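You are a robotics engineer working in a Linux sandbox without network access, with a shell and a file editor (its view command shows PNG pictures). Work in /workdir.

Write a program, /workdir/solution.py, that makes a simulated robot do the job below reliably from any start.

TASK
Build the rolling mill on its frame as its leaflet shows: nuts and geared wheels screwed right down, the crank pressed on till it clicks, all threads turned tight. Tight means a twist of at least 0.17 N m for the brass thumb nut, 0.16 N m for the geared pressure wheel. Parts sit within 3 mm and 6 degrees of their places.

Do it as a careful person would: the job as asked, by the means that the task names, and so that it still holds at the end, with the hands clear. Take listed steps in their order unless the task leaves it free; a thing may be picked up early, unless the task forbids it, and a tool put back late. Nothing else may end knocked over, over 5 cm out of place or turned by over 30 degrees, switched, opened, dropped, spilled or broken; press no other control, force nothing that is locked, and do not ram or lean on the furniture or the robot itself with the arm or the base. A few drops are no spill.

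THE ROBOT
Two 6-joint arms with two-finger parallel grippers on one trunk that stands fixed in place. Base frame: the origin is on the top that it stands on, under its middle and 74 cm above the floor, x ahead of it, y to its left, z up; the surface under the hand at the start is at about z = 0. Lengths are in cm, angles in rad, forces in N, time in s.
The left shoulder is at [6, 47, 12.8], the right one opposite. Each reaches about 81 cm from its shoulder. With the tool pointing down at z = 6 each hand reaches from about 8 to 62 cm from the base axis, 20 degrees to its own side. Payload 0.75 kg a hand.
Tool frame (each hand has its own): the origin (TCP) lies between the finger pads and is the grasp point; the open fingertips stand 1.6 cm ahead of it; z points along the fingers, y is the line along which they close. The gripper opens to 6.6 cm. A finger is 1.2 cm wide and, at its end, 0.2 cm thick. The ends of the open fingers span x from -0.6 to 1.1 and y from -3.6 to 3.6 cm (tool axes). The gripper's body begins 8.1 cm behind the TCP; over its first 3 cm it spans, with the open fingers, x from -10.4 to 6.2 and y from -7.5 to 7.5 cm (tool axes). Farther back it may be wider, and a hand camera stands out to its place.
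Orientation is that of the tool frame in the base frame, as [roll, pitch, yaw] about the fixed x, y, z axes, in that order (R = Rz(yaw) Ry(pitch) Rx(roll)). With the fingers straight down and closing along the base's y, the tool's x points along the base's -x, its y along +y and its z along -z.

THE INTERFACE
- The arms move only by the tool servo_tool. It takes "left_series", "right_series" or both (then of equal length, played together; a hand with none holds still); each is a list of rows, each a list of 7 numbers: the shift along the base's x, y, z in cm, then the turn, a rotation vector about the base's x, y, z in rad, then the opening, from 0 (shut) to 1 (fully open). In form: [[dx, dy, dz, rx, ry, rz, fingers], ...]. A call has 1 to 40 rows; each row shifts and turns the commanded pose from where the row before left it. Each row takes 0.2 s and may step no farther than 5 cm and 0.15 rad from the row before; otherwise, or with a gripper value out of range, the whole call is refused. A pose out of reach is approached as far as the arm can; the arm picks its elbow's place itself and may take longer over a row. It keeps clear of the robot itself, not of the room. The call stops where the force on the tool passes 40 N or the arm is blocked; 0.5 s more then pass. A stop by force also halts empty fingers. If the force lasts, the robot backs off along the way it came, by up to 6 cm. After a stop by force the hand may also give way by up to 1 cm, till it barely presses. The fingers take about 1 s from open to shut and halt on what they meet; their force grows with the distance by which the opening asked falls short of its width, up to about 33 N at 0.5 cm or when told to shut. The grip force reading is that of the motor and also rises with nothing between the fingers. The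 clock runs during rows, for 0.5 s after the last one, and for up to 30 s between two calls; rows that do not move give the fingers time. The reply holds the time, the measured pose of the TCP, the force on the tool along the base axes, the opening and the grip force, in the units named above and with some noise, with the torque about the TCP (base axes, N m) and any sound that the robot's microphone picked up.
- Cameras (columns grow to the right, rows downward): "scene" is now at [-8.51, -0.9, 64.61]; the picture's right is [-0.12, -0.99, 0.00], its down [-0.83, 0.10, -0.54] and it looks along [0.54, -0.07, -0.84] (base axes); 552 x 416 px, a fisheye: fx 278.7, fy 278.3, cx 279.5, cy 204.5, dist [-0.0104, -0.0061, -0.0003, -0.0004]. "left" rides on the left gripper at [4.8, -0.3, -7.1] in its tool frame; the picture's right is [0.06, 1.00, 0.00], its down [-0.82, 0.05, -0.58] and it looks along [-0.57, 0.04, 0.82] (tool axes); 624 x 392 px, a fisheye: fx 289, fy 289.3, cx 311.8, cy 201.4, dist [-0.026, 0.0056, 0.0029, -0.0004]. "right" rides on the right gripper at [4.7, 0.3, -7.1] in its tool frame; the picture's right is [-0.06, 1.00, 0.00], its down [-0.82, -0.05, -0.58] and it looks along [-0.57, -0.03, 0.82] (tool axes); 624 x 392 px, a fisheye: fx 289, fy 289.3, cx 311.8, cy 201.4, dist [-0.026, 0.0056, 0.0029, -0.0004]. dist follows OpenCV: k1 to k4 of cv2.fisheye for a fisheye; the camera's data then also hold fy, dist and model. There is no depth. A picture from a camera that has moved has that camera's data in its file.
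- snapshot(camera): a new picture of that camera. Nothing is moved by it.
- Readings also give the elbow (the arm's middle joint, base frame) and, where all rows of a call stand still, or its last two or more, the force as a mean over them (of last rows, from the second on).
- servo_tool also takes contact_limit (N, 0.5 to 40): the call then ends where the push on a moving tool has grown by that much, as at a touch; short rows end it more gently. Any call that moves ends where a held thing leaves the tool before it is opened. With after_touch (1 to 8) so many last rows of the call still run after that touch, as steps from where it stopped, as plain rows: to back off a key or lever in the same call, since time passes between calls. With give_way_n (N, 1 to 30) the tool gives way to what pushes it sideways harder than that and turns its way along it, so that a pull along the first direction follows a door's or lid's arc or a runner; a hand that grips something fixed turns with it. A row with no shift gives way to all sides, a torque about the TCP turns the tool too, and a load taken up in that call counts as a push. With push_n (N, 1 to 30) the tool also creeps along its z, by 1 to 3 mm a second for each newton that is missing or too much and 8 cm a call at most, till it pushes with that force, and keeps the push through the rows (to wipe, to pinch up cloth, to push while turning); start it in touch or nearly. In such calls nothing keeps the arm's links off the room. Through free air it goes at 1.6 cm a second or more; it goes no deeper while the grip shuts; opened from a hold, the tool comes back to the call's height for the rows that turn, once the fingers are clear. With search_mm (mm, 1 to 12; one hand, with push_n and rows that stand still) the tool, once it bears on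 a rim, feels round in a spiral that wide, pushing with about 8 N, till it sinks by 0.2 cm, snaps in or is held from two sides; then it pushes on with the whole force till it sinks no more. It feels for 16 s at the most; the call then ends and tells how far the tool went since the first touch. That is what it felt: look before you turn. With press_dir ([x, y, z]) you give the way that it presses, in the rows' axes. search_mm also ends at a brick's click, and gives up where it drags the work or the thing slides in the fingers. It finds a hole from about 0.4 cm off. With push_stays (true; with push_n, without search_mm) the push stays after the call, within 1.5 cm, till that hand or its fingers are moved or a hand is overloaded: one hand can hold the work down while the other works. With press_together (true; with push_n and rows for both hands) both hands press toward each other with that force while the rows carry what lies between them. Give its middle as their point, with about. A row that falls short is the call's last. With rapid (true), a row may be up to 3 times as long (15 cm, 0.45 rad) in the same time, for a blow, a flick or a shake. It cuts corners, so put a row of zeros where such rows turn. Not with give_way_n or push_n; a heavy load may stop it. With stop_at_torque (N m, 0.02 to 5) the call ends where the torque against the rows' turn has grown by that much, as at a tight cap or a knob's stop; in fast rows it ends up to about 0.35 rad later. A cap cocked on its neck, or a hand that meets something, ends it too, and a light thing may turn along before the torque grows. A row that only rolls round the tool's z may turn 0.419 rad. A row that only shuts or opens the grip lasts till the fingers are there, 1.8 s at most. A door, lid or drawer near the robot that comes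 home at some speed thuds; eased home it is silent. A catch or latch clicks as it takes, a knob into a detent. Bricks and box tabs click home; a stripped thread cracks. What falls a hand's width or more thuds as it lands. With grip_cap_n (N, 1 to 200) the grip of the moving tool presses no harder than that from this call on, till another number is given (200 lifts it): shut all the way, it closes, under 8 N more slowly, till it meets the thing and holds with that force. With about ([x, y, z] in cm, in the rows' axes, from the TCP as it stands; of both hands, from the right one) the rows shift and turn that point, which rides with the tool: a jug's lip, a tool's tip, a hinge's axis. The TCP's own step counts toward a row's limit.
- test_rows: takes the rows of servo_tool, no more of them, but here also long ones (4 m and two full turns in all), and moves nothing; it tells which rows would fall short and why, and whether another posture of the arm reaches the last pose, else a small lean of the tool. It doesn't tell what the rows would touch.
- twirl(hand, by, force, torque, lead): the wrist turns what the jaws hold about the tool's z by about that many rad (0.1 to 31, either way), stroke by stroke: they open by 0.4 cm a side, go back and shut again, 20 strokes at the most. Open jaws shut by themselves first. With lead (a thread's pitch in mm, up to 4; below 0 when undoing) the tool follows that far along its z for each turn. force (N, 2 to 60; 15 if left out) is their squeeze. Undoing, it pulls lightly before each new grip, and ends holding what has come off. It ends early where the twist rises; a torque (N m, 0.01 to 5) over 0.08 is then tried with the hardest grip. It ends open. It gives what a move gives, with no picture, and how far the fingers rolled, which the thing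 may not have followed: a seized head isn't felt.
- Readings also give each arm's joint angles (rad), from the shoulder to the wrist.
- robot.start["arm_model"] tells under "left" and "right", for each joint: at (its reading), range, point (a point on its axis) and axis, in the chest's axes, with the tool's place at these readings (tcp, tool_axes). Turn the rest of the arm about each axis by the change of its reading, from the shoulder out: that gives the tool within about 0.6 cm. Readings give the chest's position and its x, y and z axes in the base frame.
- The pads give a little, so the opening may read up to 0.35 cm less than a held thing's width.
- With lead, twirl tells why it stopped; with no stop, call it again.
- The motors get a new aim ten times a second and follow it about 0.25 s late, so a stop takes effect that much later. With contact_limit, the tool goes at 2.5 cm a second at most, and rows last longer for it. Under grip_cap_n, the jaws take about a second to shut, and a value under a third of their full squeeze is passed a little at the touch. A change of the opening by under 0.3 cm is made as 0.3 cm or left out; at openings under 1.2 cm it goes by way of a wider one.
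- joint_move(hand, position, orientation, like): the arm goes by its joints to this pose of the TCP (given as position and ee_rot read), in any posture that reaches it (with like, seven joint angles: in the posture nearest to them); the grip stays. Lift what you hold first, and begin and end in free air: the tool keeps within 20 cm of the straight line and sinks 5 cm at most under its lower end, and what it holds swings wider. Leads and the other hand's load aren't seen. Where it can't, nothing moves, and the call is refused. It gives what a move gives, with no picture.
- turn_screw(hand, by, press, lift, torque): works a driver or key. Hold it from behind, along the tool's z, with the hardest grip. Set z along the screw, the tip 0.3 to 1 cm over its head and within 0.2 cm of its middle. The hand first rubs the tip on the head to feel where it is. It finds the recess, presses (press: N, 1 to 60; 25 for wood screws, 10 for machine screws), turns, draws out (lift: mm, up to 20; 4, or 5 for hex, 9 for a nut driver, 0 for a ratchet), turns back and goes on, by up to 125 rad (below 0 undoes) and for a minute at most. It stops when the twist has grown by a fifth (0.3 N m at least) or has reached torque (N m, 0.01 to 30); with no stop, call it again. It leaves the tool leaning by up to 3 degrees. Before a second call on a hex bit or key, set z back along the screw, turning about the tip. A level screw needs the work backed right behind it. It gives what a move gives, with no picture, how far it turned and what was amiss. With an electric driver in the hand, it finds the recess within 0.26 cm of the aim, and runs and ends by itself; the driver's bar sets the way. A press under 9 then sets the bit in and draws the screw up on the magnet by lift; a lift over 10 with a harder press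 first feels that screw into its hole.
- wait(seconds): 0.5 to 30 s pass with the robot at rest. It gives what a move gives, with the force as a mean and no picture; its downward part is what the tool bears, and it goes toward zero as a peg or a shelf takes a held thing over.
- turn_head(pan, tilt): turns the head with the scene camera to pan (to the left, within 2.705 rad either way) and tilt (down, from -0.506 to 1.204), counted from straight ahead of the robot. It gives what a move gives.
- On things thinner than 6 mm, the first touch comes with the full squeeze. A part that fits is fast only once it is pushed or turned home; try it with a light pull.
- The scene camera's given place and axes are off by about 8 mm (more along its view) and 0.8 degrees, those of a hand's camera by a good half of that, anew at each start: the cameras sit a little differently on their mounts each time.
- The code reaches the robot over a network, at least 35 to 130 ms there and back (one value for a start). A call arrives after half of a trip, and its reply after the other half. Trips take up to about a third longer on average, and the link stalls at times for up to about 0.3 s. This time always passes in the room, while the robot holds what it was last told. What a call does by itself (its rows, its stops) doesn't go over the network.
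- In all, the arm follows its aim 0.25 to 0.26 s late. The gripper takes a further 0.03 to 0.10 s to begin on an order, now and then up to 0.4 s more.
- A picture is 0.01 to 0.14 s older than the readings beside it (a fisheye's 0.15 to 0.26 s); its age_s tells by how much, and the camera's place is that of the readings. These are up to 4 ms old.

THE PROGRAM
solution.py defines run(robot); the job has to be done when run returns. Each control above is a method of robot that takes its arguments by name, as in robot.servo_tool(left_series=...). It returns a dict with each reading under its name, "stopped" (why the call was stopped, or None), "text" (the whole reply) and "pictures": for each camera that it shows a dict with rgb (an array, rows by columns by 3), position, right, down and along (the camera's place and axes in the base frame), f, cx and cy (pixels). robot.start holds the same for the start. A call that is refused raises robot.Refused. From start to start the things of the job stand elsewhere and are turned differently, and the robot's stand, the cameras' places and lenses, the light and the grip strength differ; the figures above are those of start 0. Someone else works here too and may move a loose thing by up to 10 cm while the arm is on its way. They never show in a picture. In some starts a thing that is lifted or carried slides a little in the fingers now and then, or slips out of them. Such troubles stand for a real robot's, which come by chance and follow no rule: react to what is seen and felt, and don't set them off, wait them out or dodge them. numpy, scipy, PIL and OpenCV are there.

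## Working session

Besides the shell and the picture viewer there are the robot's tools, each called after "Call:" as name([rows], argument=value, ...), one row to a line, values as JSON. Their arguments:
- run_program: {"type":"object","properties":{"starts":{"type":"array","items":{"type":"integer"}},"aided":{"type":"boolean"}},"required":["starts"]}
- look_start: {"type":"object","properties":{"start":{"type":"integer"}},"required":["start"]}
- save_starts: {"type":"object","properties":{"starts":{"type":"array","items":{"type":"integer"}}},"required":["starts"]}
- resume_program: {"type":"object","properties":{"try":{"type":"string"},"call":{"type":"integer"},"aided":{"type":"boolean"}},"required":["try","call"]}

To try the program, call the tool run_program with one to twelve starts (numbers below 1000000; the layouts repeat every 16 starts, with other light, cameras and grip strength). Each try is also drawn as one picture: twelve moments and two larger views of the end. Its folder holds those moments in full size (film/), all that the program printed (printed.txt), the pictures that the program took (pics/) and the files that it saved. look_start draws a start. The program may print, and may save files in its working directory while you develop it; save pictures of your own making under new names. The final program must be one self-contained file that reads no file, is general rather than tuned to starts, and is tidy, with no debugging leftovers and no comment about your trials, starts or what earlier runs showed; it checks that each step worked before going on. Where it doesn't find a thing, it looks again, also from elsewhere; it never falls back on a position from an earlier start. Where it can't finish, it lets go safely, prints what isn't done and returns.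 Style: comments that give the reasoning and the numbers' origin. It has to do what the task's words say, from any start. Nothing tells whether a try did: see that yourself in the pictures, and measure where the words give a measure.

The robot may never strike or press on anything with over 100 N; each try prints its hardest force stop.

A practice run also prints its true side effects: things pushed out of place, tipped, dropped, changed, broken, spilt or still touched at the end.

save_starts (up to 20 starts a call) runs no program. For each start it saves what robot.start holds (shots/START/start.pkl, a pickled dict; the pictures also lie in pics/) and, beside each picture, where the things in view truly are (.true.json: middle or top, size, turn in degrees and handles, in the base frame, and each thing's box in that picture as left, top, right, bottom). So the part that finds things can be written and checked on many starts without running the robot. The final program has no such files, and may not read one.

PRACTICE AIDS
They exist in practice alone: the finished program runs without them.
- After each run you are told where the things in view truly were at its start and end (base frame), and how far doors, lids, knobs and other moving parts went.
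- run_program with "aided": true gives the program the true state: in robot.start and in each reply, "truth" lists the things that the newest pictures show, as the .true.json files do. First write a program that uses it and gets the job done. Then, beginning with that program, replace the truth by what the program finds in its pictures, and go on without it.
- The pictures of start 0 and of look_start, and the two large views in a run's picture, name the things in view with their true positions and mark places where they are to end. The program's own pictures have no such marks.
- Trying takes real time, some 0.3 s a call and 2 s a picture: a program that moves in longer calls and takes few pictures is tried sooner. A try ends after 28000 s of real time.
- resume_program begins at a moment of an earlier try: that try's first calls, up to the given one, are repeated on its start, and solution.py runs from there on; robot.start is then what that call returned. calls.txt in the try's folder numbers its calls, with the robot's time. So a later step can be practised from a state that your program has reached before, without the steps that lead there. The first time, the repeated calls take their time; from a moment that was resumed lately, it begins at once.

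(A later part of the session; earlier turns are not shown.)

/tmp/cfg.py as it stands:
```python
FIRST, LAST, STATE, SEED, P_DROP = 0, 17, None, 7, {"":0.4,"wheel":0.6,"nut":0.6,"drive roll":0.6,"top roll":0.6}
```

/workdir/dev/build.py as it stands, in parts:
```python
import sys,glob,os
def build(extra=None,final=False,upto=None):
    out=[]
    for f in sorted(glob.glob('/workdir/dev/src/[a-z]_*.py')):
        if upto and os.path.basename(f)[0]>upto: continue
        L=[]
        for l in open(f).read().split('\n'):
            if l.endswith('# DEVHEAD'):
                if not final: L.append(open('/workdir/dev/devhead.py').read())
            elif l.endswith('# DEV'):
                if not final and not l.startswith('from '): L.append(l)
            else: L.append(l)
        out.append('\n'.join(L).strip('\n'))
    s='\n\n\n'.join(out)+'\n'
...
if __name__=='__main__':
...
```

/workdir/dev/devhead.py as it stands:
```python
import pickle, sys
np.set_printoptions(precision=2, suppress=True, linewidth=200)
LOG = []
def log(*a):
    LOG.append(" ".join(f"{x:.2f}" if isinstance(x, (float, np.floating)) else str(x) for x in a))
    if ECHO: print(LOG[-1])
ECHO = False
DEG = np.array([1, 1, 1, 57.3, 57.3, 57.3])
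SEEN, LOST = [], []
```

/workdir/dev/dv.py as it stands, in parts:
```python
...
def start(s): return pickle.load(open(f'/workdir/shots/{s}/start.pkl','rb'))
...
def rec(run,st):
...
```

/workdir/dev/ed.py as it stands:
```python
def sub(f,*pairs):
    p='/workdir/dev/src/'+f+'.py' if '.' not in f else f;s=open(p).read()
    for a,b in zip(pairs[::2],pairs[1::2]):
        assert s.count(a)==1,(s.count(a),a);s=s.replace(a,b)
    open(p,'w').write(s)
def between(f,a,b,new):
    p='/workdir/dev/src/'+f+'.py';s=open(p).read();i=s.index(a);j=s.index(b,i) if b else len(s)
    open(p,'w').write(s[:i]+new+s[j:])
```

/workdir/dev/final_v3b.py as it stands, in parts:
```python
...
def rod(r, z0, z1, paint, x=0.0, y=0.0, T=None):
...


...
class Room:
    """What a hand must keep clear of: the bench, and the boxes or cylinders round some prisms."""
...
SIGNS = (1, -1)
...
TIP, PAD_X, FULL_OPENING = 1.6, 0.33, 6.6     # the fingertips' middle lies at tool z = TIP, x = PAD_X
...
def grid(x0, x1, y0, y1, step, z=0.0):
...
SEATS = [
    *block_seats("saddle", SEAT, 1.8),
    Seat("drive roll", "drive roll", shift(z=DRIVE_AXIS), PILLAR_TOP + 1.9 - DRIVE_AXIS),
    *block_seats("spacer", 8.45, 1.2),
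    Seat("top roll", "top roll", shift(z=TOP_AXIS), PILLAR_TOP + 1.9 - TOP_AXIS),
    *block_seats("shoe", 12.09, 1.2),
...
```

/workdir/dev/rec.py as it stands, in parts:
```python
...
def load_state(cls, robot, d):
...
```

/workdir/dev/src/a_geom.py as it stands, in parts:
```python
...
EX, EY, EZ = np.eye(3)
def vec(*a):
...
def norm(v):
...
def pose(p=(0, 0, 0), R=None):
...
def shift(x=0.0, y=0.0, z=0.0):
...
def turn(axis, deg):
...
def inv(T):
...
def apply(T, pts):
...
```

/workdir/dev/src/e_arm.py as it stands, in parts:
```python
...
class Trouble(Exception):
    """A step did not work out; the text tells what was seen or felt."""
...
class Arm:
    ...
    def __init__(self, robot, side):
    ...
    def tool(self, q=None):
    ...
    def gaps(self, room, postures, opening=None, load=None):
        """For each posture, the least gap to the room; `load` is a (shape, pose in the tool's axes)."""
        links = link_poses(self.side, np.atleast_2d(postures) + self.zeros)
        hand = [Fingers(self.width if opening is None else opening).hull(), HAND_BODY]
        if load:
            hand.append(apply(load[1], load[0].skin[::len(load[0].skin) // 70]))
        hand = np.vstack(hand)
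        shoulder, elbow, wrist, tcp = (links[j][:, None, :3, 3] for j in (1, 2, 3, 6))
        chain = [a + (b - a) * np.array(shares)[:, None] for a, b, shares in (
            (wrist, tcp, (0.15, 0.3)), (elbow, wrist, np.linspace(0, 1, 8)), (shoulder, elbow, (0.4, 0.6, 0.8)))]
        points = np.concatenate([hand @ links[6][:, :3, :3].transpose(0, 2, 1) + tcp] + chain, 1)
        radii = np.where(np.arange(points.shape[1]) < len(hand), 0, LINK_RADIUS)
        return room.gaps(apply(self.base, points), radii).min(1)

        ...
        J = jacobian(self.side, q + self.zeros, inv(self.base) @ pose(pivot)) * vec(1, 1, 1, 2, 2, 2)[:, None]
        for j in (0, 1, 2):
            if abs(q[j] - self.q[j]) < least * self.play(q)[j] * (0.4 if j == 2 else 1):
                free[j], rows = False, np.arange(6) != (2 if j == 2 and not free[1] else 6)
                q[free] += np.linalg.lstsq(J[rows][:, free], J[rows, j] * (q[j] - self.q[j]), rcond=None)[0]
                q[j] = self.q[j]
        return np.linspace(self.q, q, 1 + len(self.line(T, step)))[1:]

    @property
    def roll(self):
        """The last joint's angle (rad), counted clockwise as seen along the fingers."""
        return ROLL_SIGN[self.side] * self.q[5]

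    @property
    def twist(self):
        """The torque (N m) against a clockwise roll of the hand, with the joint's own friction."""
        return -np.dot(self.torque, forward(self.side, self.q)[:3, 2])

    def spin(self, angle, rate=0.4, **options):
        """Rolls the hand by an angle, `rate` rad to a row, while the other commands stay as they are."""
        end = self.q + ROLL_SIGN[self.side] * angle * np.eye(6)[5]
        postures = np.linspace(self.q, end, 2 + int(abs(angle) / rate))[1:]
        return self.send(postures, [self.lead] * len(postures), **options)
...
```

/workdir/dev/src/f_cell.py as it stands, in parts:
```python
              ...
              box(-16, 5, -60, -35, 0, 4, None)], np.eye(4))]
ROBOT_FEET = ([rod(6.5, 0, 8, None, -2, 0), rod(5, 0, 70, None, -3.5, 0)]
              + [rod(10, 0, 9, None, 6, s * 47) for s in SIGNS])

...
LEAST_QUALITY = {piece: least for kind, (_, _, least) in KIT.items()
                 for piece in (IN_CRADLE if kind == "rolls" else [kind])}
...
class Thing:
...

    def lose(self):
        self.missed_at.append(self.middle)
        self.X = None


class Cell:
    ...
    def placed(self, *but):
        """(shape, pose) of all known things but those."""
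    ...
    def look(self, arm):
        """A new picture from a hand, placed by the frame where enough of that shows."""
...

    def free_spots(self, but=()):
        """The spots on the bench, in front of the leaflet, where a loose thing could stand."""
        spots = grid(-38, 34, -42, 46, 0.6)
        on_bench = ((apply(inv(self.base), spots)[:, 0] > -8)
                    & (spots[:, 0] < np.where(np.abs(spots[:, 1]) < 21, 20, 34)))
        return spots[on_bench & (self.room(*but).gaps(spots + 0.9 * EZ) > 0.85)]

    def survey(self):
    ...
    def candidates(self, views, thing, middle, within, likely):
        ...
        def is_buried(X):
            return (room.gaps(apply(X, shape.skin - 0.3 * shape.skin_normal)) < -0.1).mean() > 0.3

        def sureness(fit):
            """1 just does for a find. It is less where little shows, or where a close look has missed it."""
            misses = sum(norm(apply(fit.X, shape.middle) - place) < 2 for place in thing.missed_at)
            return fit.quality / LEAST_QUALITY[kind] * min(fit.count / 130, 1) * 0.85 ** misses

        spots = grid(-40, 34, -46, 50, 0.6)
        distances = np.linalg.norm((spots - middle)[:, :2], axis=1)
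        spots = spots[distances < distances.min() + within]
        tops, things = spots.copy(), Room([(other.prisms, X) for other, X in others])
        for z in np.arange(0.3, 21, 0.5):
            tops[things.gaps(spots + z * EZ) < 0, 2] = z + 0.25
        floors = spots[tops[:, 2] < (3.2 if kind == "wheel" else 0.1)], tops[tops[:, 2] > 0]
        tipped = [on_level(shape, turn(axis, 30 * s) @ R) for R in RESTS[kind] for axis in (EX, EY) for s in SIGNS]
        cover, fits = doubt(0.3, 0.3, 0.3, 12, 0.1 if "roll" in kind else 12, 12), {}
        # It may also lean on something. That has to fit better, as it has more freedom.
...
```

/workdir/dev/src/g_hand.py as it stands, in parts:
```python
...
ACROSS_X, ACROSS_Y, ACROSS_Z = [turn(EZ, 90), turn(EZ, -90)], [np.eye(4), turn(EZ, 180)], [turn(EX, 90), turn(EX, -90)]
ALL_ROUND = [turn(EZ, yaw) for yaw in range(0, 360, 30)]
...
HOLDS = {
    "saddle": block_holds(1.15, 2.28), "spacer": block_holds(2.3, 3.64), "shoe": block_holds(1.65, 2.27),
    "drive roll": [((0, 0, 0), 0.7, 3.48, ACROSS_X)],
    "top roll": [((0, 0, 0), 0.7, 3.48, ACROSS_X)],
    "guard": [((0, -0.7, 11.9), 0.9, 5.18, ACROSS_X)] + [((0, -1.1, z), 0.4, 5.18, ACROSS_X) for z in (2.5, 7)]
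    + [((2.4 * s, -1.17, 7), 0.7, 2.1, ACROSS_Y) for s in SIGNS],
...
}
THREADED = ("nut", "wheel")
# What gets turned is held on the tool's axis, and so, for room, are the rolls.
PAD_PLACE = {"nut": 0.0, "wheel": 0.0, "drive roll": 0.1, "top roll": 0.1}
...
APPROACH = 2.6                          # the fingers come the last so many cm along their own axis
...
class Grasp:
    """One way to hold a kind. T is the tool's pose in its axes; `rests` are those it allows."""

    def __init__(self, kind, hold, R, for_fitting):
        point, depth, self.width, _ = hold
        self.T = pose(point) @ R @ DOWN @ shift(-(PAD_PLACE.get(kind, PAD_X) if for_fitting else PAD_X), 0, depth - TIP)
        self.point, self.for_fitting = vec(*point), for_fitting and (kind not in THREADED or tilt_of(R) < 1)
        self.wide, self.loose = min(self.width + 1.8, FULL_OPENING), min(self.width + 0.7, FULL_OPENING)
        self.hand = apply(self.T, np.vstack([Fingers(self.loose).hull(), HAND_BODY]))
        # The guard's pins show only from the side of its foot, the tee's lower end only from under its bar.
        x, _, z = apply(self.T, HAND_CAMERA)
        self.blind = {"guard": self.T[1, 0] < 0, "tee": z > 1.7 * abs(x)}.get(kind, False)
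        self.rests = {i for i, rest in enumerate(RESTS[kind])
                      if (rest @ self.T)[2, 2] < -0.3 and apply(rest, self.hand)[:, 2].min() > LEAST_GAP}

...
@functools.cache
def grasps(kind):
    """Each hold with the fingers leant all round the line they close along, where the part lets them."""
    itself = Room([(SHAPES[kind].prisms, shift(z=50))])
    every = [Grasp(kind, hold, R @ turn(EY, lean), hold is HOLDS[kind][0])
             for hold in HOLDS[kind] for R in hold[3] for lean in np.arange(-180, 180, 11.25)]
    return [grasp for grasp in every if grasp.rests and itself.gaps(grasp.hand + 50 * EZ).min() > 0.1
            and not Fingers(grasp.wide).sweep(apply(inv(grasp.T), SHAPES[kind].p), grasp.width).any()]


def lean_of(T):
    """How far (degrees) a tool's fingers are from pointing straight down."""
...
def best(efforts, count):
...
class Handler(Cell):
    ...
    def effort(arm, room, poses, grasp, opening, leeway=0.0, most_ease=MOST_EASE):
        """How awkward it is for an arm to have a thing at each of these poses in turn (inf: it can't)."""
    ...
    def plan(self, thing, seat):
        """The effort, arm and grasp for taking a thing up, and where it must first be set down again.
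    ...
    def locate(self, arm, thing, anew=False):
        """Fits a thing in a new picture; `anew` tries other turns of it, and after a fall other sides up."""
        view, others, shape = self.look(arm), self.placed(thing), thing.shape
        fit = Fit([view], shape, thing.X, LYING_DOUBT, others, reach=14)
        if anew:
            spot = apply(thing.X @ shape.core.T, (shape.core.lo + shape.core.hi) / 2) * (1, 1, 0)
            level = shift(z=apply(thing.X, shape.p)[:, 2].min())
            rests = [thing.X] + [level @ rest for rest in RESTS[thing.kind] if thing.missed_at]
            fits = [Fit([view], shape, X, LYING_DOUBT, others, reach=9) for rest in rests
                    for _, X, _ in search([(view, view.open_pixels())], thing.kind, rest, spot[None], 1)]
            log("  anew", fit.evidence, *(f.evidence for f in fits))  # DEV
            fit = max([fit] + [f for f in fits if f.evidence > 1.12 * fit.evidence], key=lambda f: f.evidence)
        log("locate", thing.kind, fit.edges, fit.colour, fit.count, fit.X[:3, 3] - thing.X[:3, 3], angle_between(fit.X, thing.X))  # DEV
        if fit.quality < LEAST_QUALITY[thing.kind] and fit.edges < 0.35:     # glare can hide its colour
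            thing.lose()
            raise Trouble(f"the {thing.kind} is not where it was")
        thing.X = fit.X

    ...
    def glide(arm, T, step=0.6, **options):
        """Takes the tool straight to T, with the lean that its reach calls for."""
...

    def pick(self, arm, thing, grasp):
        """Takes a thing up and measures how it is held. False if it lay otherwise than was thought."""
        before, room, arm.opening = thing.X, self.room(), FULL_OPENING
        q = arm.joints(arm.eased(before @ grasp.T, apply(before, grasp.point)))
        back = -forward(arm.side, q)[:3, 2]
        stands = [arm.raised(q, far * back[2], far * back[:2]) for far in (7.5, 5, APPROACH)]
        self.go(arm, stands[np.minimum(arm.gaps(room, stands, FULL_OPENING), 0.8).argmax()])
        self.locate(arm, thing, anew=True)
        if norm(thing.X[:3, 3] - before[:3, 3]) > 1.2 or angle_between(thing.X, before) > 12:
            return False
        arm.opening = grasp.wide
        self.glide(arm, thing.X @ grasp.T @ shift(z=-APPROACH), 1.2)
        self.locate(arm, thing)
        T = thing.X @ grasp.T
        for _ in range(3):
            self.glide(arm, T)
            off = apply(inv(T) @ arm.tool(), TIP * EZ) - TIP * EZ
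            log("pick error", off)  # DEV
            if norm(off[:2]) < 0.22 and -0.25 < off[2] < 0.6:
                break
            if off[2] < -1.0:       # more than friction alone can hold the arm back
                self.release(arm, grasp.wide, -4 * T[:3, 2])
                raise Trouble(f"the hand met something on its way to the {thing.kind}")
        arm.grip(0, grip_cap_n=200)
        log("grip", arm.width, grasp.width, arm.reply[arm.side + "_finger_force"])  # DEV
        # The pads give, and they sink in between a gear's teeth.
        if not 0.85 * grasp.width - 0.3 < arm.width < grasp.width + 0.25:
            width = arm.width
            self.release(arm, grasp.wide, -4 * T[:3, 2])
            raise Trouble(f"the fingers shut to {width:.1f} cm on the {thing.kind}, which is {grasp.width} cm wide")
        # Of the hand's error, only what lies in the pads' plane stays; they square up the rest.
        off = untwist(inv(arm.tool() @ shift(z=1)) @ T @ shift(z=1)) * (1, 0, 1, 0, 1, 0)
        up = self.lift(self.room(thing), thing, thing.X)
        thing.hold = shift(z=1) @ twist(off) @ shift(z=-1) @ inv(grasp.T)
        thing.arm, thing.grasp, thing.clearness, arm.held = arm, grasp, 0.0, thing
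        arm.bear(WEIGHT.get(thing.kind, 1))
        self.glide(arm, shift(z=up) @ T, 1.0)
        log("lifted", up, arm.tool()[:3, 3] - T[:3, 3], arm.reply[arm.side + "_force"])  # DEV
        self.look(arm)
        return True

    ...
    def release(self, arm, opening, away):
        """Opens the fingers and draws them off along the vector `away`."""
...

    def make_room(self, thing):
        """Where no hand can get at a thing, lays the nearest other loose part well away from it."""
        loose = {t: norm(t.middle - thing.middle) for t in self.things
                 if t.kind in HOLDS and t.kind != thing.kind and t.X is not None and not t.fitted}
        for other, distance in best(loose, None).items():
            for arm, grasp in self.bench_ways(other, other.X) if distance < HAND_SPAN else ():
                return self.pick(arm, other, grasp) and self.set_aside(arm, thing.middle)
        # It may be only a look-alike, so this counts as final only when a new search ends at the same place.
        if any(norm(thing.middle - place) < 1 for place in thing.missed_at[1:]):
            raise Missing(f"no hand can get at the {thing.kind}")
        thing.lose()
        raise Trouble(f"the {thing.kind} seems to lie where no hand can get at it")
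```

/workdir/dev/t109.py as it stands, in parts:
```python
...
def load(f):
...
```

```bash
cd /workdir/dev; cat > e48.py <<'E'
from ed import *
sub('f_cell',
'''    def lose(self):
''','''    @property
    def confirmed(self):
        """Whether a search from several sides has found it just where it had been given up."""
        return any(norm(self.middle - place) < 1 for place in self.missed_at)

    def lose(self):
''',
'''            return (room.gaps(apply(X, shape.skin - 0.3 * shape.skin_normal)) < -0.1).mean() > 0.3
''','''            gaps = room.gaps(apply(X, shape.skin - 0.3 * shape.skin_normal))
            return (gaps < -0.1).mean() > 0.3 or gaps.min() < -1.5
''',
'''        spots = grid(-40, 34, -46, 50, 0.6)
        distances''','''        spots = self.bench_spots(grid(-40, 34, -46, 50, 0.6))
        distances''',
'''    def free_spots(self, but=()):
        """The spots on the bench, in front of the leaflet, where a loose thing could stand."""
        spots = grid(-38, 34, -42, 46, 0.6)
        on_bench = ((apply(inv(self.base), spots)[:, 0] > -8)
                    & (spots[:, 0] < np.where(np.abs(spots[:, 1]) < 21, 20, 34)))
        return spots[on_bench & (self.room(*but).gaps(spots + 0.9 * EZ) > 0.85)]
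''','''    def bench_spots(self, spots):
        """Those of the spots that are neither over the bench's edge nor under the robot's feet."""
        return spots[(apply(inv(self.base), spots)[:, 0] > -8) & (Room([(ROBOT_FEET, self.base)]).gaps(spots + 3 * EZ) > -1)]

    def free_spots(self, but=()):
        """The spots on the bench, in front of the leaflet, where a loose thing could stand."""
        spots = self.bench_spots(grid(-38, 34, -42, 46, 0.6))
        in_front = spots[:, 0] < np.where(np.abs(spots[:, 1]) < 21, 20, 34)
        return spots[in_front & (self.room(*but).gaps(spots + 0.9 * EZ) > 0.85)]
''')
sub('g_hand',
'''THREADED = ("nut", "wheel")
''','''# A roll is too heavy to be lifted by a journal or by its gear, but it can be dragged by them.
ROLL_ENDS = [((0, 4.2 * s, 0), 0.4, 1.6, ACROSS_X) for s in SIGNS] + [((0, 6.2, 0), 0.5, 3.8, ACROSS_X)]
THREADED = ("nut", "wheel")
''',
'''    def __init__(self, kind, hold, R, for_fitting):''','''    def __init__(self, kind, hold, R, for_fitting, play=1.8):''',
'''min(self.width + 1.8, FULL_OPENING)''','''min(self.width + play, FULL_OPENING)''',
'''def grasps(kind):''','''def grasps(kind, to_drag=False):''',
'''    every = [Grasp(kind, hold, R @ turn(EY, lean), hold is HOLDS[kind][0])
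             for hold in HOLDS[kind] for R in hold[3] for lean in np.arange(-180, 180, 11.25)]
''','''    every = [Grasp(kind, hold, R @ turn(EY, lean), hold is HOLDS[kind][0], 0.7 if to_drag else 1.8)
             for hold in HOLDS[kind] + ROLL_ENDS * (to_drag and "roll" in kind)
             for R in hold[3] for lean in np.arange(-180, 180, 11.25)]
''',
'''        view, others, shape = self.look(arm), self.placed(thing), thing.shape
''','''        view, others, shape, least = self.look(arm), self.placed(thing), thing.shape, LEAST_QUALITY[thing.kind]
''',
'''            fit = max([fit] + [f for f in fits if f.evidence > 1.12 * fit.evidence], key=lambda f: f.evidence)
''','''            better = [f for f in fits if f.evidence > 1.12 * fit.evidence and f.quality > 0.7 * least]
            fit = max([fit] + better, key=lambda f: f.evidence)
''',
'''        if fit.quality < LEAST_QUALITY[thing.kind] and fit.edges < 0.35:     # glare can hide its colour
''','''        # Glare can hide its colour, and a bright face that mirrors the bench hides its edges too.
        if fit.quality < least * (0.5 if thing.confirmed else 1) and fit.edges < 0.35:
''',
'''    def pick(self, arm, thing, grasp):
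        """Takes a thing up and measures how it is held. False if it lay otherwise than was thought."""
''','''    def seize(self, arm, thing, grasp):
        """Brings the fingers round a thing by sight and shuts them. False if it lay otherwise than was thought."""
''',
'''        self.glide(arm, thing.X @ grasp.T @ shift(z=-APPROACH), 1.2)
        self.locate(arm, thing)
        T = thing.X @ grasp.T
        for _ in range(3):
            self.glide(arm, T)
''','''        if self.glide(arm, thing.X @ grasp.T @ shift(z=-APPROACH), 1.2)["stopped"]:
            raise Trouble(f"the hand was stopped over the {thing.kind}")
        self.locate(arm, thing)
        T = thing.X @ grasp.T
        for _ in range(3):
            self.glide(arm, T)
''',
'''which is {grasp.width} cm wide")
        # Of the hand's error''','''which is {grasp.width} cm wide")
        return True

    def pick(self, arm, thing, grasp):
        """Takes a thing up and measures how it is held. False if it lay otherwise than was thought."""
        if not self.seize(arm, thing, grasp):
            return False
        T = thing.X @ grasp.T
        # Of the hand's error''',
'''    def make_room(self, thing):
        """Where no hand can get at a thing, lays the nearest other loose part well away from it."""
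''','''    def drag_clear(self, thing):
        """Draws a thing 5 cm off what it lies against, if barely opened fingers can squeeze in anywhere."""
        room, X = self.room(thing), thing.X
        skin, shares = apply(X, thing.shape.skin[::5]), np.linspace(0.2, 1, 5)[:, None, None]
        way = min((apply(R, vec(5, 0, 0.5)) for R in ALL_ROUND),
                  key=lambda way: np.exp(-2 * room.gaps(skin + shares * way)).sum())
        efforts = {(arm, g): self.effort(arm, room, [X, pose(way) @ X, pose(-APPROACH * (X @ g.T)[:3, 2]) @ X], g, g.wide, 0.3)
                   for arm in self.arms for g in grasps(thing.kind, True) if (arm, g) not in thing.failed}
        log("drag", thing.kind, way, len(best(efforts, None)), [(a.side, g.point, round(lean_of(X @ g.T))) for a, g in best(efforts, 1)])  # DEV
        for arm, grasp in best(efforts, 1):
            thing.failed.append((arm, grasp))
            if self.seize(arm, thing, grasp):
                T = arm.tool()
                self.glide(arm, pose(way) @ T, 0.4, free=False, contact_limit=15)
                thing.X = shift(*(arm.tool() - T)[:2, 3]) @ thing.X
                self.release(arm, grasp.wide, -4 * T[:3, 2])
            thing.failed.pop()
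            return True
        return False

    def make_room(self, thing):
        """Where no hand can take a thing up, drags it clear, or lays the nearest other loose part well away."""
        if thing.missed_at and self.drag_clear(thing):
            return None
''',
'''        if any(norm(thing.middle - place) < 1 for place in thing.missed_at[1:]):''','''        if thing.confirmed:''')
E
python e48.py; cat > t120.py <<'E'
# plans for all layouts, seat by seat
from dv import *
import a_geom,f_cell; a_geom.ECHO=False
done=set()
for f in sorted(glob.glob('/workdir/runs/0[23]*_start*/rec.pkl'))[::-1]:
    st=int(f.split('start')[1].split('/')[0])
    if st%16 in done or st%2!=int(sys.argv[1]): continue
    d=pickle.load(open(f,'rb'))
    if SEATS[0].name not in d.get('marks',{}): continue
    done.add(st%16);state=d['marks'][SEATS[0].name][1];del d
    for variant in (0,1):
        ROBOT_FEET[1:]=[rod(5+variant, 0, 70, None, -3.5, 0)]+[rod(10, 0, 9+9*variant, None, 6, s * 47) for s in SIGNS]
        j=load_state(Job,None,state);out=[]
        for seat in SEATS:
            plans=[(*p,t) for t in j.things if t.kind==seat.kind and not t.fitted and t.X is not None and (p:=j.plan(t,seat))]
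            if not plans: out.append('NO');t=[t for t in j.things if t.kind==seat.kind and not t.fitted][0]
            else:
                e,arm,g,relay,t=min(plans,key=lambda p:p[0]);out.append(f"{e:.0f}{'r'*(relay is not None)}")
            t.X,t.fitted=seat.X,True
        print(st%16,variant,*out,flush=True)
E
sed -i 's/(shoulder, elbow, (0.4, 0.6, 0.8))/(shoulder, elbow, (0.6, 0.8))/' src/e_arm.py; export OMP_NUM_THREADS=1 OPENBLAS_NUM_THREADS=1; (timeout 570 python t120.py 0 > /tmp/p0.txt 2>&1 & timeout 570 python t120.py 1 > /tmp/p1.txt 2>&1; wait); cat /tmp/p0.txt /tmp/p1.txt
```

```text
14 0 1 1 1 1 1 1 1 2 1 1 1 1 1 1 13r 5 13
14 1 1 1 1 1 1 1 1 5 1 1 1 1 1 1 13r 5 13
12 0 3 12r 12r 1 5 11r 2 12r 2 1 1 1 1 2 1 3 9
12 1 3 12r 12r 1 5 11r 2 12r 2 1 1 1 1 2 1 3 9
10 0 1 3 1 1 1 1 1 1 1 1 2 1 1 11r 13r 13 22r
10 1 1 5 1 1 1 1 1 1 1 1 2 1 14r 11r 13r 13 22r
8 0 2 12r 12r 2 11r 3 3 12r 2 12r 1 1 1 2 1 3 9
8 1 2 12r 12r 2 11r 3 3 12r 2 12r 1 1 1 2 1 3 9
2 0 1 2 1 1 2 1 1 2 1 2 13r 1 5 11r 4 8 21r
2 1 1 2 1 1 2 1 1 2 1 12r 13r 1 5 11r 4 8 21r
0 0 1 2 1 1 2 1 3 2 1 1 2 1 5 11r 5 8 9
0 1 1 2 1 1 2 1 3 2 1 2 2 1 5 11r 5 8 9
4 0 1 2 1 1 1 1 1 1 13r 3 13r 1 1 2 13r 13 10
4 1 1 2 1 1 1 1 1 1 13r 3 13r 1 1 2 13r 13 10
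6 0 1 2 1 1 2 1 2 6 10 1 2 1 5 11r 17r 8 10
6 1 1 2 1 1 2 1 2 6 10 1 2 1 5 11r 17r 8 10
3 0 2 12r 1 3 13r 2 4 8 3 1 1 1 1 1 1 3 8
3 1 2 12r 1 3 13r 2 4 8 5 1 1 1 1 1 1 3 8
1 0 1 2 1 1 15r 1 2 2 1 1 13r 1 5 11r 6 8 10
1 1 1 2 1 1 15r 1 2 2 1 1 13r 1 5 11r 6 8 10
15 0 1 2 1 1 2 1 2 2 10 1 14r 1 4 11r 4 7 23r
15 1 1 2 1 1 2 1 2 2 10 1 14r 1 4 11r 4 7 23r
13 0 1 2 1 1 2 1 2 2 11r 1 2 1 5 11r 5 8 8
13 1 1 2 1 1 2 1 2 2 11r 1 2 1 5 11r 5 8 8
11 0 1 4 1 1 2 1 2 2 1 2 1 4 5 11r 5 8 10
11 1 1 4 1 1 2 1 2 2 1 2 1 4 5 11r 5 8 10
9 0 1 2 1 1 3 1 2 2 1 1 2 1 5 11r 4 7 22r
9 1 1 2 1 1 3 1 2 2 1 1 2 1 5 11r 4 7 22r
5 0 1 2 1 1 2 1 2 2 9 2 1 12r 6 11r 5 8 12
5 1 1 2 1 1 2 1 2 2 9 2 1 12r 6 11r 5 8 12
7 0 3 3 12r 1 11r 8 4 12r 2 1 1 1 1 1 1 3 12
7 1 3 3 12r 1 11r 8 4 12r 2 1 1 1 1 1 1 3 12
```

```bash
cd /workdir/dev; python - <<'E'
from ed import *
sub('f_cell','''ROBOT_FEET = ([rod(6.5, 0, 8, None, -2, 0), rod(5, 0, 70, None, -3.5, 0)]
              + [rod(10, 0, 9, None, 6, s * 47) for s in SIGNS])''','''# The head's post with its foot, and the arms' own bases, each with the margin that the robot insists on.
ROBOT_FEET = ([rod(6.5, 0, 8, None, -2, 0), rod(5.7, 0, 70, None, -3.5, 0)]
              + [rod(10, 0, 18, None, 6, s * 47) for s in SIGNS])''')
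E
cat mk.py x_job.py rec.py | cut -c1-220; for s in 208 209 216 220 210 218; do echo $s $(grep "^=====" ../runs/037_start$s/log.txt | tail -9 | cut -c7- | tr '\n' ';'); done
```

```text
# mk.py FIRST LAST [run start mark]
import sys,pickle,base64,glob
from build import build
a=sys.argv[1:];state=None
if len(a)>2:
    d=pickle.load(open(glob.glob(f'/workdir/runs/{int(a[2]):03d}_*start{a[3]}/rec.pkl')[0],'rb'));m=d['marks'][a[4]];print('resume at call',m[0]);state=base64.b64encode(pickle.dumps(m)).decode()
open('/tmp/cfg.py','w').write(f"FIRST, LAST, STATE = {a[0]}, {a[1]}, {state!r}\n")
build(['rec.py','/tmp/cfg.py','x_job.py'])
real_run = run
def run(robot):
    import traceback, base64, gc
    robot = Recorder(robot); job = None
    try:
        if STATE:
            robot.offset, d = pickle.loads(base64.b64decode(STATE)); job = load_state(Job, robot, d)
            for a in job.arms: a.reply = robot.start
            for t in job.things:
                if t.fitted: t.X = min((X for s in SEATS if s.kind == t.kind for X in s.poses), key=lambda X: norm(X[:3, 3] - t.X[:3, 3]) + angle_between(X, t.X) / 100)
        else:
            if FIRST:
                robot.start = {**robot.start, "pictures": {c: robot.snapshot(camera=c)["pictures"][c] for c in ("scene", "left", "right")}}
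                Job.see_frame = lambda self: shift(32, 3)
            job = Job(robot)
            for s in SEATS[:FIRST]:
                t = next(t for t in job.things if t.kind == s.kind and not t.fitted); t.X, t.fitted = s.X, True
            persist("survey", job.survey)
            for t in job.things:
                if t.missed_at: t.X = None
        for seat in SEATS[FIRST:LAST]:
            persist(seat.name, job.fit, seat)
        robot.mark("end", job)
        if LAST == 17: job.leave(SEATS[0]); print("The mill is built.")
    except Exception as e:
        log(traceback.format_exc()); print("FAILED", repr(e)[:200])
    finally:
        robot.save(seen=SEEN, lost=LOST, state=job and dump_state(job))
class Recorder:
    """DEV: records all calls."""
    def __init__(s, robot):
        s.r = robot; s.start = robot.start; s.Refused = robot.Refused; s.calls = [("start", {}, s.pack(robot.start))]; s.t0 = time.time(); s.c0 = time.process_time(); s.t = 0; s.np = 0; s.marks = {}; s.offset = 0
    def pack(s, r):
        r = dict(r); r["pictures"] = {c: {**p, "rgb": cv2.imencode(".png", p["rgb"])[1]} for c, p in r.get("pictures", {}).items()}; return r
    def __getattr__(s, name):
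        def f(**kw):
            try: r = getattr(s.r, name)(**kw)
            except s.Refused as e:
                log("REFUSED", name, e); raise
            s.calls.append((name, kw, s.pack(r))); s.t = r.get("time_s", s.t)
            if name == "snapshot": s.np += 1; log(f"#{len(s.calls)-1} snap {kw['camera']} t={s.t}")
            else:
                extra = [l for l in r["text"].split("\n") if l and not l.startswith(("left_", "right_", "chest", "head pan", "time_s", "left joints", "right joints", "stops so far"))]
                if extra or r["stopped"]: log(f"#{len(s.calls)-1} {name} t={s.t}", r["stopped"], "|", " / ".join(extra))
            return r
        return f
    def mark(s, name, cell):
        s.marks[name] = (len(s.calls) - 1 + s.offset, dump_state(cell))
    def save(s, **more):
        pickle.dump(dict(calls=s.calls, marks=s.marks, **more), open("rec.pkl", "wb")); open("log.txt", "w").write("\n".join(LOG) + "\n")
        print(f"sim {s.t} real {time.time()-s.t0:.0f} cpu {time.process_time()-s.c0:.0f} calls {len(s.calls)} pics {s.np} at {time.strftime('%H:%M:%S')}")
def dump_state(cell):
    arms = [{k: v for k, v in vars(a).items() if k not in ("robot", "held", "reply")} | {"held": a.held and cell.things.index(a.held)} for a in cell.arms]
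    return copy.deepcopy(dict(base=cell.base, arms=arms, things=[{k: v for k, v in vars(t).items() if k not in ("shape", "grasp", "failed", "arm")} | {"arm": t.arm and cell.arms.index(t.arm) + 1, "grasp": t.grasp and gra
def load_state(cls, robot, d):
    d = copy.deepcopy(d); cell = cls.__new__(cls); cell.robot, cell.base = robot, d["base"]
    cell.things = [Thing(t["kind"]) for t in d["things"]]
    for t, v in zip(cell.things, d["things"]):
        vars(t).update(v)
        if v.get("last") is not None: t.missed_at = [t.last]; del t.last
    cell.arms = [Arm.__new__(Arm) for _ in d["arms"]]
    for a, v in zip(cell.arms, d["arms"]):
        a.clicked = False; vars(a).update(v); a.robot = robot; a.held = a.held and cell.things[a.held]
    for t in cell.things: t.arm = t.arm and cell.arms[t.arm - 1]; t.grasp = t.grasp and grasps(t.kind)[t.grasp - 1]
    cell.parked = {a for a, p in zip(cell.arms, d["parked"]) if p}
    return cell
208 crank side saddle 0 106.20 54;crank side saddle 1 124.10 64;drive roll 0 182.00 93;gear side spacer 0 248.90 140;crank side spacer 0 284.20 163;crank side spacer 1 300.50 174;top roll 0 363.10 203;top roll 1 379.00 213;top roll 2 390.40 219;
209 gear side spacer 0 540.70 264;crank side spacer 0 585.90 292;top roll 0 663.10 334;gear side shoe 0 709.60 364;crank side shoe 0 750.10 389;crank side shoe 1 768.10 399;crank side shoe 2 837.70 420;crank side shoe 3 842.60 422;crank side shoe 4 842.60 422;
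216 survey 0 0 0;gear side saddle 0 47.00 30;gear side saddle 1 67.90 34;crank side saddle 0 154.80 81;drive roll 0 232.10 124;drive roll 1 251.10 135;drive roll 2 263.90 141;
220 gear side saddle 0 46.70 30;gear side saddle 1 80.20 40;gear side saddle 2 113.10 56;crank side saddle 0 189.30 100;drive roll 0 242.90 126;drive roll 1 260.10 136;drive roll 2 305.30 154;drive roll 3 333.50 171;drive roll 4 392.90 197;
210 crank side wheel 1 1384.60 783;crank side wheel 2 1415.50 792;crank side wheel 3 1443.50 801;crank side wheel 4 1470.20 809;crank side wheel 5 1545.00 828;crank side wheel 6 1708.20 869;crank side wheel 7 1743.00 878;crank side wheel 8 1779.70 888;crank side wheel 9 1825.80 901;
218 crank side wheel 1 1547.20 807;crank side wheel 2 1718.70 855;crank side wheel 3 1743.70 871;crank side wheel 4 1921.80 921;crank side wheel 5 1952.90 929;crank side wheel 6 2002.80 943;crank side wheel 7 2203.30 1010;crank side wheel 8 2224.30 1020;crank side wheel 9 2239.90 1028;
```

```bash
cd /workdir/dev; cat > mkm.py <<'E'
# mkm.py run:start:mark ... : one build that resumes from any of these marks (picked by the robot's time), one seat each
import sys,pickle,base64,glob,zlib
sys.path.insert(0,'src')
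from build import build
from h_job import SEATS
cases={}
for a in sys.argv[1:]:
    run,st,mark=a.split(':');d=pickle.load(open(glob.glob(f'/workdir/runs/{int(run):03d}_*start{st}/rec.pkl')[0],'rb'));m=d['marks'][mark]
    k=[i for i,s in enumerate(SEATS) if s.name==mark.rstrip('0123456789 ')][0]
    t=[r['time_s'] for _,_,r in d['calls'][:m[0]+1] if 'time_s' in r][-1]
    cases[t]=(k,k+1,base64.b64encode(pickle.dumps(m)).decode());print(a,'resume at call',m[0],t)
open('/tmp/cfg.py','w').write(f"CASES = {cases!r}\n")
open('/tmp/pick.py','w').write('''
run2 = run
def run(robot):
    global FIRST, LAST, STATE
    robot.start = {**robot.start, **robot.wait(seconds=0.5)}
    FIRST, LAST, STATE = CASES[min(CASES, key=lambda t: abs(t - robot.start["time_s"]))]
    run2(robot)
''')
build(['rec.py','/tmp/cfg.py','x_job.py','/tmp/pick.py'])
E
python mkm.py "37:208:top roll 1" "37:216:drive roll 1" "37:220:drive roll 3" "37:209:crank side shoe 0" "37:210:crank side wheel 0" "37:218:crank side wheel 3"; ls -la ../solution.py
```

```text
37:208:top roll 1 resume at call 219 390.4
37:216:drive roll 1 resume at call 141 263.9
37:220:drive roll 3 resume at call 197 392.9
37:209:crank side shoe 0 resume at call 399 768.1
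37:210:crank side wheel 0 resume at call 783 1384.6
37:218:crank side wheel 3 resume at call 921 1921.8
2446 lines
-rw-r--r-- 1 agent agent 646276 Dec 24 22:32 ../solution.py
```

Call:
resume_program(try="037_start208", call=219)

```text
start 208: the program ran to its end; ended at 466 s after 49 calls; force stops 0; side effects: none; picture: runs/038_start208/film.png
truly, at the start (base frame, cm): bronze bearing saddle middle [6.3, 12.7, 1.2], turned -110.0 degrees; bronze bearing saddle middle [56.0, 28.7, 1.2], turned -128.0 degrees; long drive roll middle [20.3, 29.7, 2.8], turned -8.0 degrees; white bearing spacer middle [40.0, 34.7, 1.8], turned 79.0 degrees; white bearing spacer middle [42.7, 26.2, 1.8], turned 136.0 degrees; short top roll middle [27.0, 29.8, 2.8], turned -8.0 degrees; black bearing shoe middle [34.4, -15.0, 1.2], turned 113.0 degrees; black bearing shoe middle [35.0, 17.3, 1.2], turned -120.0 degrees; mill bridge middle [45.2, 6.8, 2.4], turned 79.0 degrees; pinion tee handle middle [47.4, -13.8, 6.5], turned 88.0 degrees; gear guard middle [14.4, 6.4, 6.7], turned 83.0 degrees; feed guide middle [11.7, -4.5, 4.8], turned -103.0 degrees; brass thumb nut middle [27.3, -13.1, 0.7], turned -122.0 degrees; geared pressure wheel middle [42.8, -4.5, 3.0], turned -173.0 degrees; brass thumb nut middle [18.5, -6.8, 0.7], turned 69.0 degrees; geared pressure wheel middle [55.1, -23.8, 3.0], turned 93.0 degrees
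truly, at the end (base frame, cm): bronze bearing saddle middle [32.0, -1.0, 7.4], turned -90.0 degrees; long drive roll middle [32.0, 2.8, 8.5], turned 0.0 degrees; white bearing spacer middle [32.0, 7.2, 10.3], turned 90.0 degrees; white bearing spacer middle [32.0, -1.1, 10.3], turned 90.0 degrees; short top roll middle [32.0, 3.9, 12.1], turned 0.0 degrees; black bearing shoe middle [34.4, -15.0, 1.2], turned 113.0 degrees; black bearing shoe middle [35.0, 17.3, 1.2], turned -120.0 degrees; mill bridge middle [45.2, 6.8, 2.4], turned 79.0 degrees; pinion tee handle middle [47.4, -13.8, 6.5], turned 88.0 degrees; gear guard middle [14.4, 6.4, 6.7], turned 83.0 degrees; feed guide middle [11.7, -4.5, 4.8], turned -103.0 degrees; brass thumb nut middle [27.3, -13.1, 0.7], turned -122.0 degrees; geared pressure wheel middle [42.8, -4.5, 3.0], turned -173.0 degrees; brass thumb nut middle [18.5, -6.8, 0.7], turned 69.0 degrees; geared pressure wheel middle [55.1, -23.8, 3.0], turned 93.0 degrees; mill crank middle [38.5, -21.3, 2.9], turned 16.0 degrees
sim 466.3 real 105 cpu 8 calls 49 pics 12 at 22:42:13
```

Call:
resume_program(try="037_start216", call=141)

```text
start 216: the program ran to its end; ended at 407 s after 64 calls; force stops 0; side effects: none; picture: runs/039_start216/film.png
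truly, at the start (base frame, cm): bronze bearing saddle middle [33.3, 28.8, 1.2], turned 0.0 degrees; bronze bearing saddle middle [57.5, 25.8, 1.2], turned -24.0 degrees; long drive roll middle [14.6, 14.4, 2.8], turned -39.0 degrees; white bearing spacer middle [43.8, 26.4, 1.8], turned -153.0 degrees; white bearing spacer middle [39.5, 17.5, 1.8], turned 27.0 degrees; short top roll middle [20.3, 11.0, 2.8], turned -39.0 degrees; black bearing shoe middle [43.0, 10.7, 1.2], turned 24.0 degrees; black bearing shoe middle [47.1, -1.9, 1.2], turned 171.0 degrees; mill bridge middle [30.2, -28.2, 2.4], turned -74.0 degrees; pinion tee handle middle [46.5, -27.5, 6.5], turned 90.0 degrees; gear guard middle [18.5, -10.2, 6.7], turned 19.0 degrees; feed guide middle [41.4, -42.7, 4.8], turned -24.0 degrees; brass thumb nut middle [15.4, -16.9, 0.7], turned 74.0 degrees; geared pressure wheel middle [46.3, -12.0, 3.0], turned -75.0 degrees; brass thumb nut middle [7.1, -15.7, 0.7], turned 54.0 degrees; geared pressure wheel middle [55.7, -37.1, 3.0], turned 130.0 degrees
truly, at the end (base frame, cm): bronze bearing saddle middle [32.0, -11.1, 7.4], turned -90.0 degrees; bronze bearing saddle middle [32.0, -2.9, 7.4], turned 90.0 degrees; long drive roll middle [32.0, -7.2, 8.5], turned 0.0 degrees; white bearing spacer middle [43.8, 26.4, 1.8], turned -153.0 degrees; white bearing spacer middle [39.5, 17.5, 1.8], turned 27.0 degrees; short top roll middle [18.9, 10.6, 2.8], turned -35.0 degrees; black bearing shoe middle [43.0, 10.7, 1.2], turned 24.0 degrees; black bearing shoe middle [47.1, -1.9, 1.2], turned 171.0 degrees; mill bridge middle [30.2, -28.2, 2.4], turned -74.0 degrees; pinion tee handle middle [46.5, -27.5, 6.5], turned 90.0 degrees; gear guard middle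 [18.5, -10.2, 6.7], turned 19.0 degrees; feed guide middle [41.4, -42.7, 4.8], turned -24.0 degrees; brass thumb nut middle [15.4, -16.9, 0.7], turned 74.0 degrees; geared pressure wheel middle [46.3, -12.0, 3.0], turned -75.0 degrees; brass thumb nut middle [7.1, -15.7, 0.7], turned 54.0 degrees; geared pressure wheel middle [55.7, -37.1, 3.0], turned 130.0 degrees
drive roll: the drive roll is not where it was
sim 407.4 real 188 cpu 28 calls 64 pics 17 at 22:51:00
```

Call:
resume_program(try="037_start220", call=197)

```text
start 220: the program ran to its end; ended at 512 s after 62 calls; force stops 0; side effects: none; picture: runs/040_start220/film.png
truly, at the start (base frame, cm): bronze bearing saddle middle [50.7, 27.3, 1.2], turned -174.0 degrees; bronze bearing saddle middle [34.9, 29.3, 1.2], turned -57.0 degrees; long drive roll middle [17.9, 17.5, 2.8], turned 1.0 degrees; white bearing spacer middle [18.7, -4.5, 1.8], turned -30.0 degrees; white bearing spacer middle [45.9, -1.0, 1.8], turned -146.0 degrees; short top roll middle [24.5, 18.5, 2.8], turned 1.0 degrees; black bearing shoe middle [20.9, -17.3, 1.2], turned -71.0 degrees; black bearing shoe middle [32.8, 22.5, 1.2], turned 134.0 degrees; mill bridge middle [7.4, -27.0, 2.4], turned -83.0 degrees; pinion tee handle middle [46.2, -21.9, 6.5], turned 82.0 degrees; gear guard middle [30.7, -23.7, 6.7], turned 128.0 degrees; feed guide middle [10.3, -10.6, 4.8], turned 56.0 degrees; brass thumb nut middle [20.7, -22.4, 0.7], turned -68.0 degrees; geared pressure wheel middle [45.3, -11.1, 3.0], turned -52.0 degrees; brass thumb nut middle [15.7, -27.4, 0.7], turned 60.0 degrees; geared pressure wheel middle [45.1, -33.8, 3.0], turned 66.0 degrees
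truly, at the end (base frame, cm): bronze bearing saddle middle [32.0, -2.9, 7.4], turned 90.0 degrees; bronze bearing saddle middle [32.0, -11.1, 7.4], turned 90.0 degrees; long drive roll middle [32.0, -7.1, 8.5], turned 0.0 degrees; white bearing spacer middle [16.8, -7.4, 1.8], turned -90.0 degrees; white bearing spacer middle [45.9, -1.0, 1.8], turned -146.0 degrees; short top roll middle [8.9, 3.4, 1.8], turned -35.0 degrees; black bearing shoe middle [20.9, -17.3, 1.2], turned -71.0 degrees; black bearing shoe middle [33.4, 23.1, 1.2], turned 123.0 degrees; mill bridge middle [7.4, -27.0, 2.4], turned -83.0 degrees; pinion tee handle middle [46.2, -21.9, 6.5], turned 82.0 degrees; gear guard middle [30.7, -23.7, 6.7], turned 128.0 degrees; feed guide middle [10.3, -10.6, 4.8], turned 56.0 degrees; brass thumb nut middle [20.7, -22.4, 0.7], turned -68.0 degrees; geared pressure wheel middle [45.3, -11.1, 3.0], turned -52.0 degrees; brass thumb nut middle [15.7, -27.4, 0.7], turned 60.0 degrees; geared pressure wheel middle [45.1, -33.8, 3.0], turned 66.0 degrees
sim 511.5 real 153 cpu 23 calls 62 pics 14 at 23:00:50
```

Call:
resume_program(try="037_start209", call=399)

```text
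start 209: the program ran to its end; ended at 984 s after 94 calls; force stops 0; side effects: none; picture: runs/041_start209/film.png
truly, at the start (base frame, cm): bronze bearing saddle middle [45.1, 15.9, 1.2], turned -32.0 degrees; bronze bearing saddle middle [40.9, 30.2, 1.2], turned 122.0 degrees; long drive roll middle [12.8, 17.4, 2.8], turned -4.0 degrees; white bearing spacer middle [43.7, 45.0, 1.8], turned 157.0 degrees; white bearing spacer middle [46.1, 0.1, 1.8], turned 77.0 degrees; short top roll middle [19.5, 17.9, 2.8], turned -4.0 degrees; black bearing shoe middle [47.0, 6.6, 1.2], turned 12.0 degrees; black bearing shoe middle [56.2, 31.1, 1.2], turned 157.0 degrees; mill bridge middle [31.4, -17.7, 2.4], turned -99.0 degrees; pinion tee handle middle [46.7, -13.3, 6.5], turned 90.0 degrees; gear guard middle [20.9, -0.6, 6.7], turned -90.0 degrees; feed guide middle [12.8, -2.2, 4.8], turned 86.0 degrees; brass thumb nut middle [17.1, -8.0, 0.7], turned 178.0 degrees; geared pressure wheel middle [46.6, -6.3, 3.5], turned 90.0 degrees; brass thumb nut middle [17.6, -17.3, 0.7], turned 108.0 degrees; geared pressure wheel middle [47.5, -29.1, 3.0], turned 146.0 degrees
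truly, at the end (base frame, cm): bronze bearing saddle middle [32.0, 7.2, 7.4], turned 90.0 degrees; long drive roll middle [32.0, 2.8, 8.5], turned 0.0 degrees; white bearing spacer middle [32.0, 7.2, 10.3], turned 90.0 degrees; short top roll middle [32.0, 3.7, 12.1], turned 0.0 degrees; black bearing shoe middle [32.0, -1.2, 13.3], turned 90.0 degrees; black bearing shoe middle [32.0, 7.1, 13.3], turned 90.0 degrees; mill bridge middle [31.4, -17.7, 2.4], turned -99.0 degrees; pinion tee handle middle [46.6, -13.6, 6.5], turned 92.0 degrees; gear guard middle [21.1, -8.9, 6.7], turned 2.0 degrees; feed guide middle [12.6, -9.2, 4.8], turned -90.0 degrees; brass thumb nut middle [17.1, -8.0, 0.7], turned 178.0 degrees; geared pressure wheel middle [17.2, -1.2, 3.0], turned 61.0 degrees; brass thumb nut middle [17.6, -17.3, 0.7], turned 108.0 degrees; geared pressure wheel middle [47.5, -29.1, 3.0], turned 146.0 degrees; mill crank middle [39.7, -26.1, 2.9], turned -95.0 degrees; screw holder middle [46.6, -13.6, 2.5], turned -88.0 degrees
sim 984.2 real 266 cpu 27 calls 94 pics 24 at 23:18:24
```

Call:
resume_program(try="037_start210", call=783)

```text
start 210: the program ran to its end; ended at 1775 s after 164 calls; force stops 0; side effects: none; picture: runs/042_start210/film.png
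truly, at the start (base frame, cm): bronze bearing saddle middle [40.8, 26.1, 1.2], turned 174.0 degrees; bronze bearing saddle middle [50.5, 31.5, 1.2], turned -136.0 degrees; long drive roll middle [22.6, 24.0, 2.8], turned 1.0 degrees; white bearing spacer middle [44.8, 5.6, 1.8], turned 29.0 degrees; white bearing spacer middle [36.3, -9.8, 1.8], turned 85.0 degrees; short top roll middle [29.2, 25.1, 2.8], turned 1.0 degrees; black bearing shoe middle [7.9, 22.0, 1.2], turned 117.0 degrees; black bearing shoe middle [50.7, 41.0, 1.2], turned 60.0 degrees; mill bridge middle [28.8, -19.0, 2.4], turned -82.0 degrees; pinion tee handle middle [46.0, -21.1, 6.5], turned 79.0 degrees; gear guard middle [42.9, 18.4, 6.7], turned 22.0 degrees; feed guide middle [8.1, -7.3, 4.8], turned -55.0 degrees; brass thumb nut middle [14.1, 1.1, 0.7], turned -31.0 degrees; geared pressure wheel middle [47.3, -14.2, 3.5], turned 79.0 degrees; brass thumb nut middle [16.4, -10.1, 0.7], turned 62.0 degrees; geared pressure wheel middle [47.5, -29.7, 3.0], turned 115.0 degrees
truly, at the end (base frame, cm): bronze bearing saddle middle [32.0, -1.1, 7.4], turned -90.0 degrees; long drive roll middle [32.0, 2.8, 8.5], turned 0.0 degrees; white bearing spacer middle [32.0, -1.1, 10.3], turned 90.0 degrees; short top roll middle [32.0, 3.9, 12.1], turned 0.0 degrees; black bearing shoe middle [32.0, -1.1, 13.3], turned -90.0 degrees; mill bridge middle [31.9, 3.0, 17.4], turned -90.0 degrees; pinion tee handle middle [45.9, -21.1, 6.5], turned 79.0 degrees; gear guard middle [31.9, 10.7, 7.9], turned -90.0 degrees; feed guide middle [27.3, 3.0, 6.0], turned -89.0 degrees; brass thumb nut middle [29.3, 7.1, 16.9], turned -61.0 degrees; geared pressure wheel middle [31.9, 7.1, 17.5], turned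 95.0 degrees; brass thumb nut middle [34.7, -1.1, 16.9], turned 44.0 degrees; geared pressure wheel middle [31.9, -1.1, 17.5], turned -141.0 degrees; mill crank middle [37.6, -26.9, 2.9], turned 76.0 degrees; screw holder middle [45.9, -21.1, 2.5], turned -101.0 degrees; rolling mill leaflet middle [61.9, 3.0, 13.3], turned -90.0 degrees
crank side wheel: the wheel is not where it was
crank side wheel: the wheel is not where it was
sim 1774.4 real 432 cpu 68 calls 164 pics 38 at 23:48:52
```

```bash
cd /workdir/dev; python build.py final; python lint.py; awk 'length>120{print FILENAME": "FNR": "length}' ../solution.py; ./lg 42 210 "=====" "^#\|^steer\|fits\|held\|spun\|tight\|anew" 40 | cut -c1-140
```

```text
2318 lines
unused defs []
unused attrs set()
unused globals ['_']
unused in seen_edges {'eye'}
unused in set_on {'seat'}
long [(1499, 125), (1637, 121), (1962, 127)]
['log(', 'open(', 'open(']
../solution.py: 1499: 125
../solution.py: 1637: 121
../solution.py: 1962: 127
===== crank side wheel 0 0 0
LOST wheel 7 16
fetch crank side wheel right lean 33.75 [. . 4.9] [-15.14 -9.99 2.69] tilt 90.00 relay (array([-17.1, -11.7, . ]), .0)
locate wheel .15 .77 246.50 [.53 .7 .02] 9.49
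locate wheel .15 .77 250.50 [ .07 .05 -.05] .79
pick error [ .09 .06 -.06]
grip 5.31 5.66 30.00
lifted 3 [-.03 -.07 2.87] [.0, .6, -3.3]
fetch crank side wheel right lean .00 [. . 5.15] [-17.1 -11.7 . ] tilt .00 relay False
locate wheel .03 .65 224.00 [ .01 -.11 .01] 2.33
TROUBLE the wheel is not where it was
===== crank side wheel 1 1438.80 24
LOST wheel 31 16
CLOSE [-.39 -.37 14.06] .99 1
CLOSE [-.39 -.37 14.06] .99 2
CLOSE [-26.62 -2.21 2. ] .95 1
CLOSE [-26.62 -2.21 2. ] .95 2
LOST wheel 53 26
CLOSE [-23.48 -11.23 2.49] .71 1
fetch crank side wheel left lean .04 [. . 2.8] [-24.78 -15.48 2.84] tilt 90.04 relay (array([-19.08, -1.81, .49]), 63.0)
locate wheel .28 .91 264.50 [-.03 .06 -.16] .38
locate wheel .24 .84 294.00 [ .08 -.02 -.19] .18
pick error [.07 .08 .27]
grip .86 .96 29.90
lifted 3 [-.14 .05 2.89] [.4, .9, -4.0]
fetch crank side wheel right lean 63.00 [. . 5.15] [-19.08 -1.81 .49] tilt 63.00 relay False
locate wheel .23 .96 231.50 [ 1.15 .6 -.08] 12.06
fetch crank side wheel right lean 62.97 [. . 5.15] [-17.93 -1.21 .41] tilt 62.97 relay False
locate wheel .22 .97 232.50 [-.11 .38 -.17] 1.00
locate wheel .16 .93 250.50 [-.03 -.02 .04] .14
TROUBLE the wheel is not where it was
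===== crank side wheel 2 1616.60 79
LOST wheel 86 16
fetch crank side wheel right lean 64.19 [. . 5.15] [-20.22 -2.25 .48] tilt 64.19 relay False
locate wheel .49 .96 243.00 [-.04 -.09 -.08] .34
locate wheel .50 .96 246.50 [ . -.04 .03] .36
pick error [ .1 -.11 -.01]
grip 5.18 5.66 30.40
lifted 3 [-.19 -.07 2.67] [1.5, 2.1, -4.3]
offer [ .03 .18 -.26 -.35 .83 .42]
```

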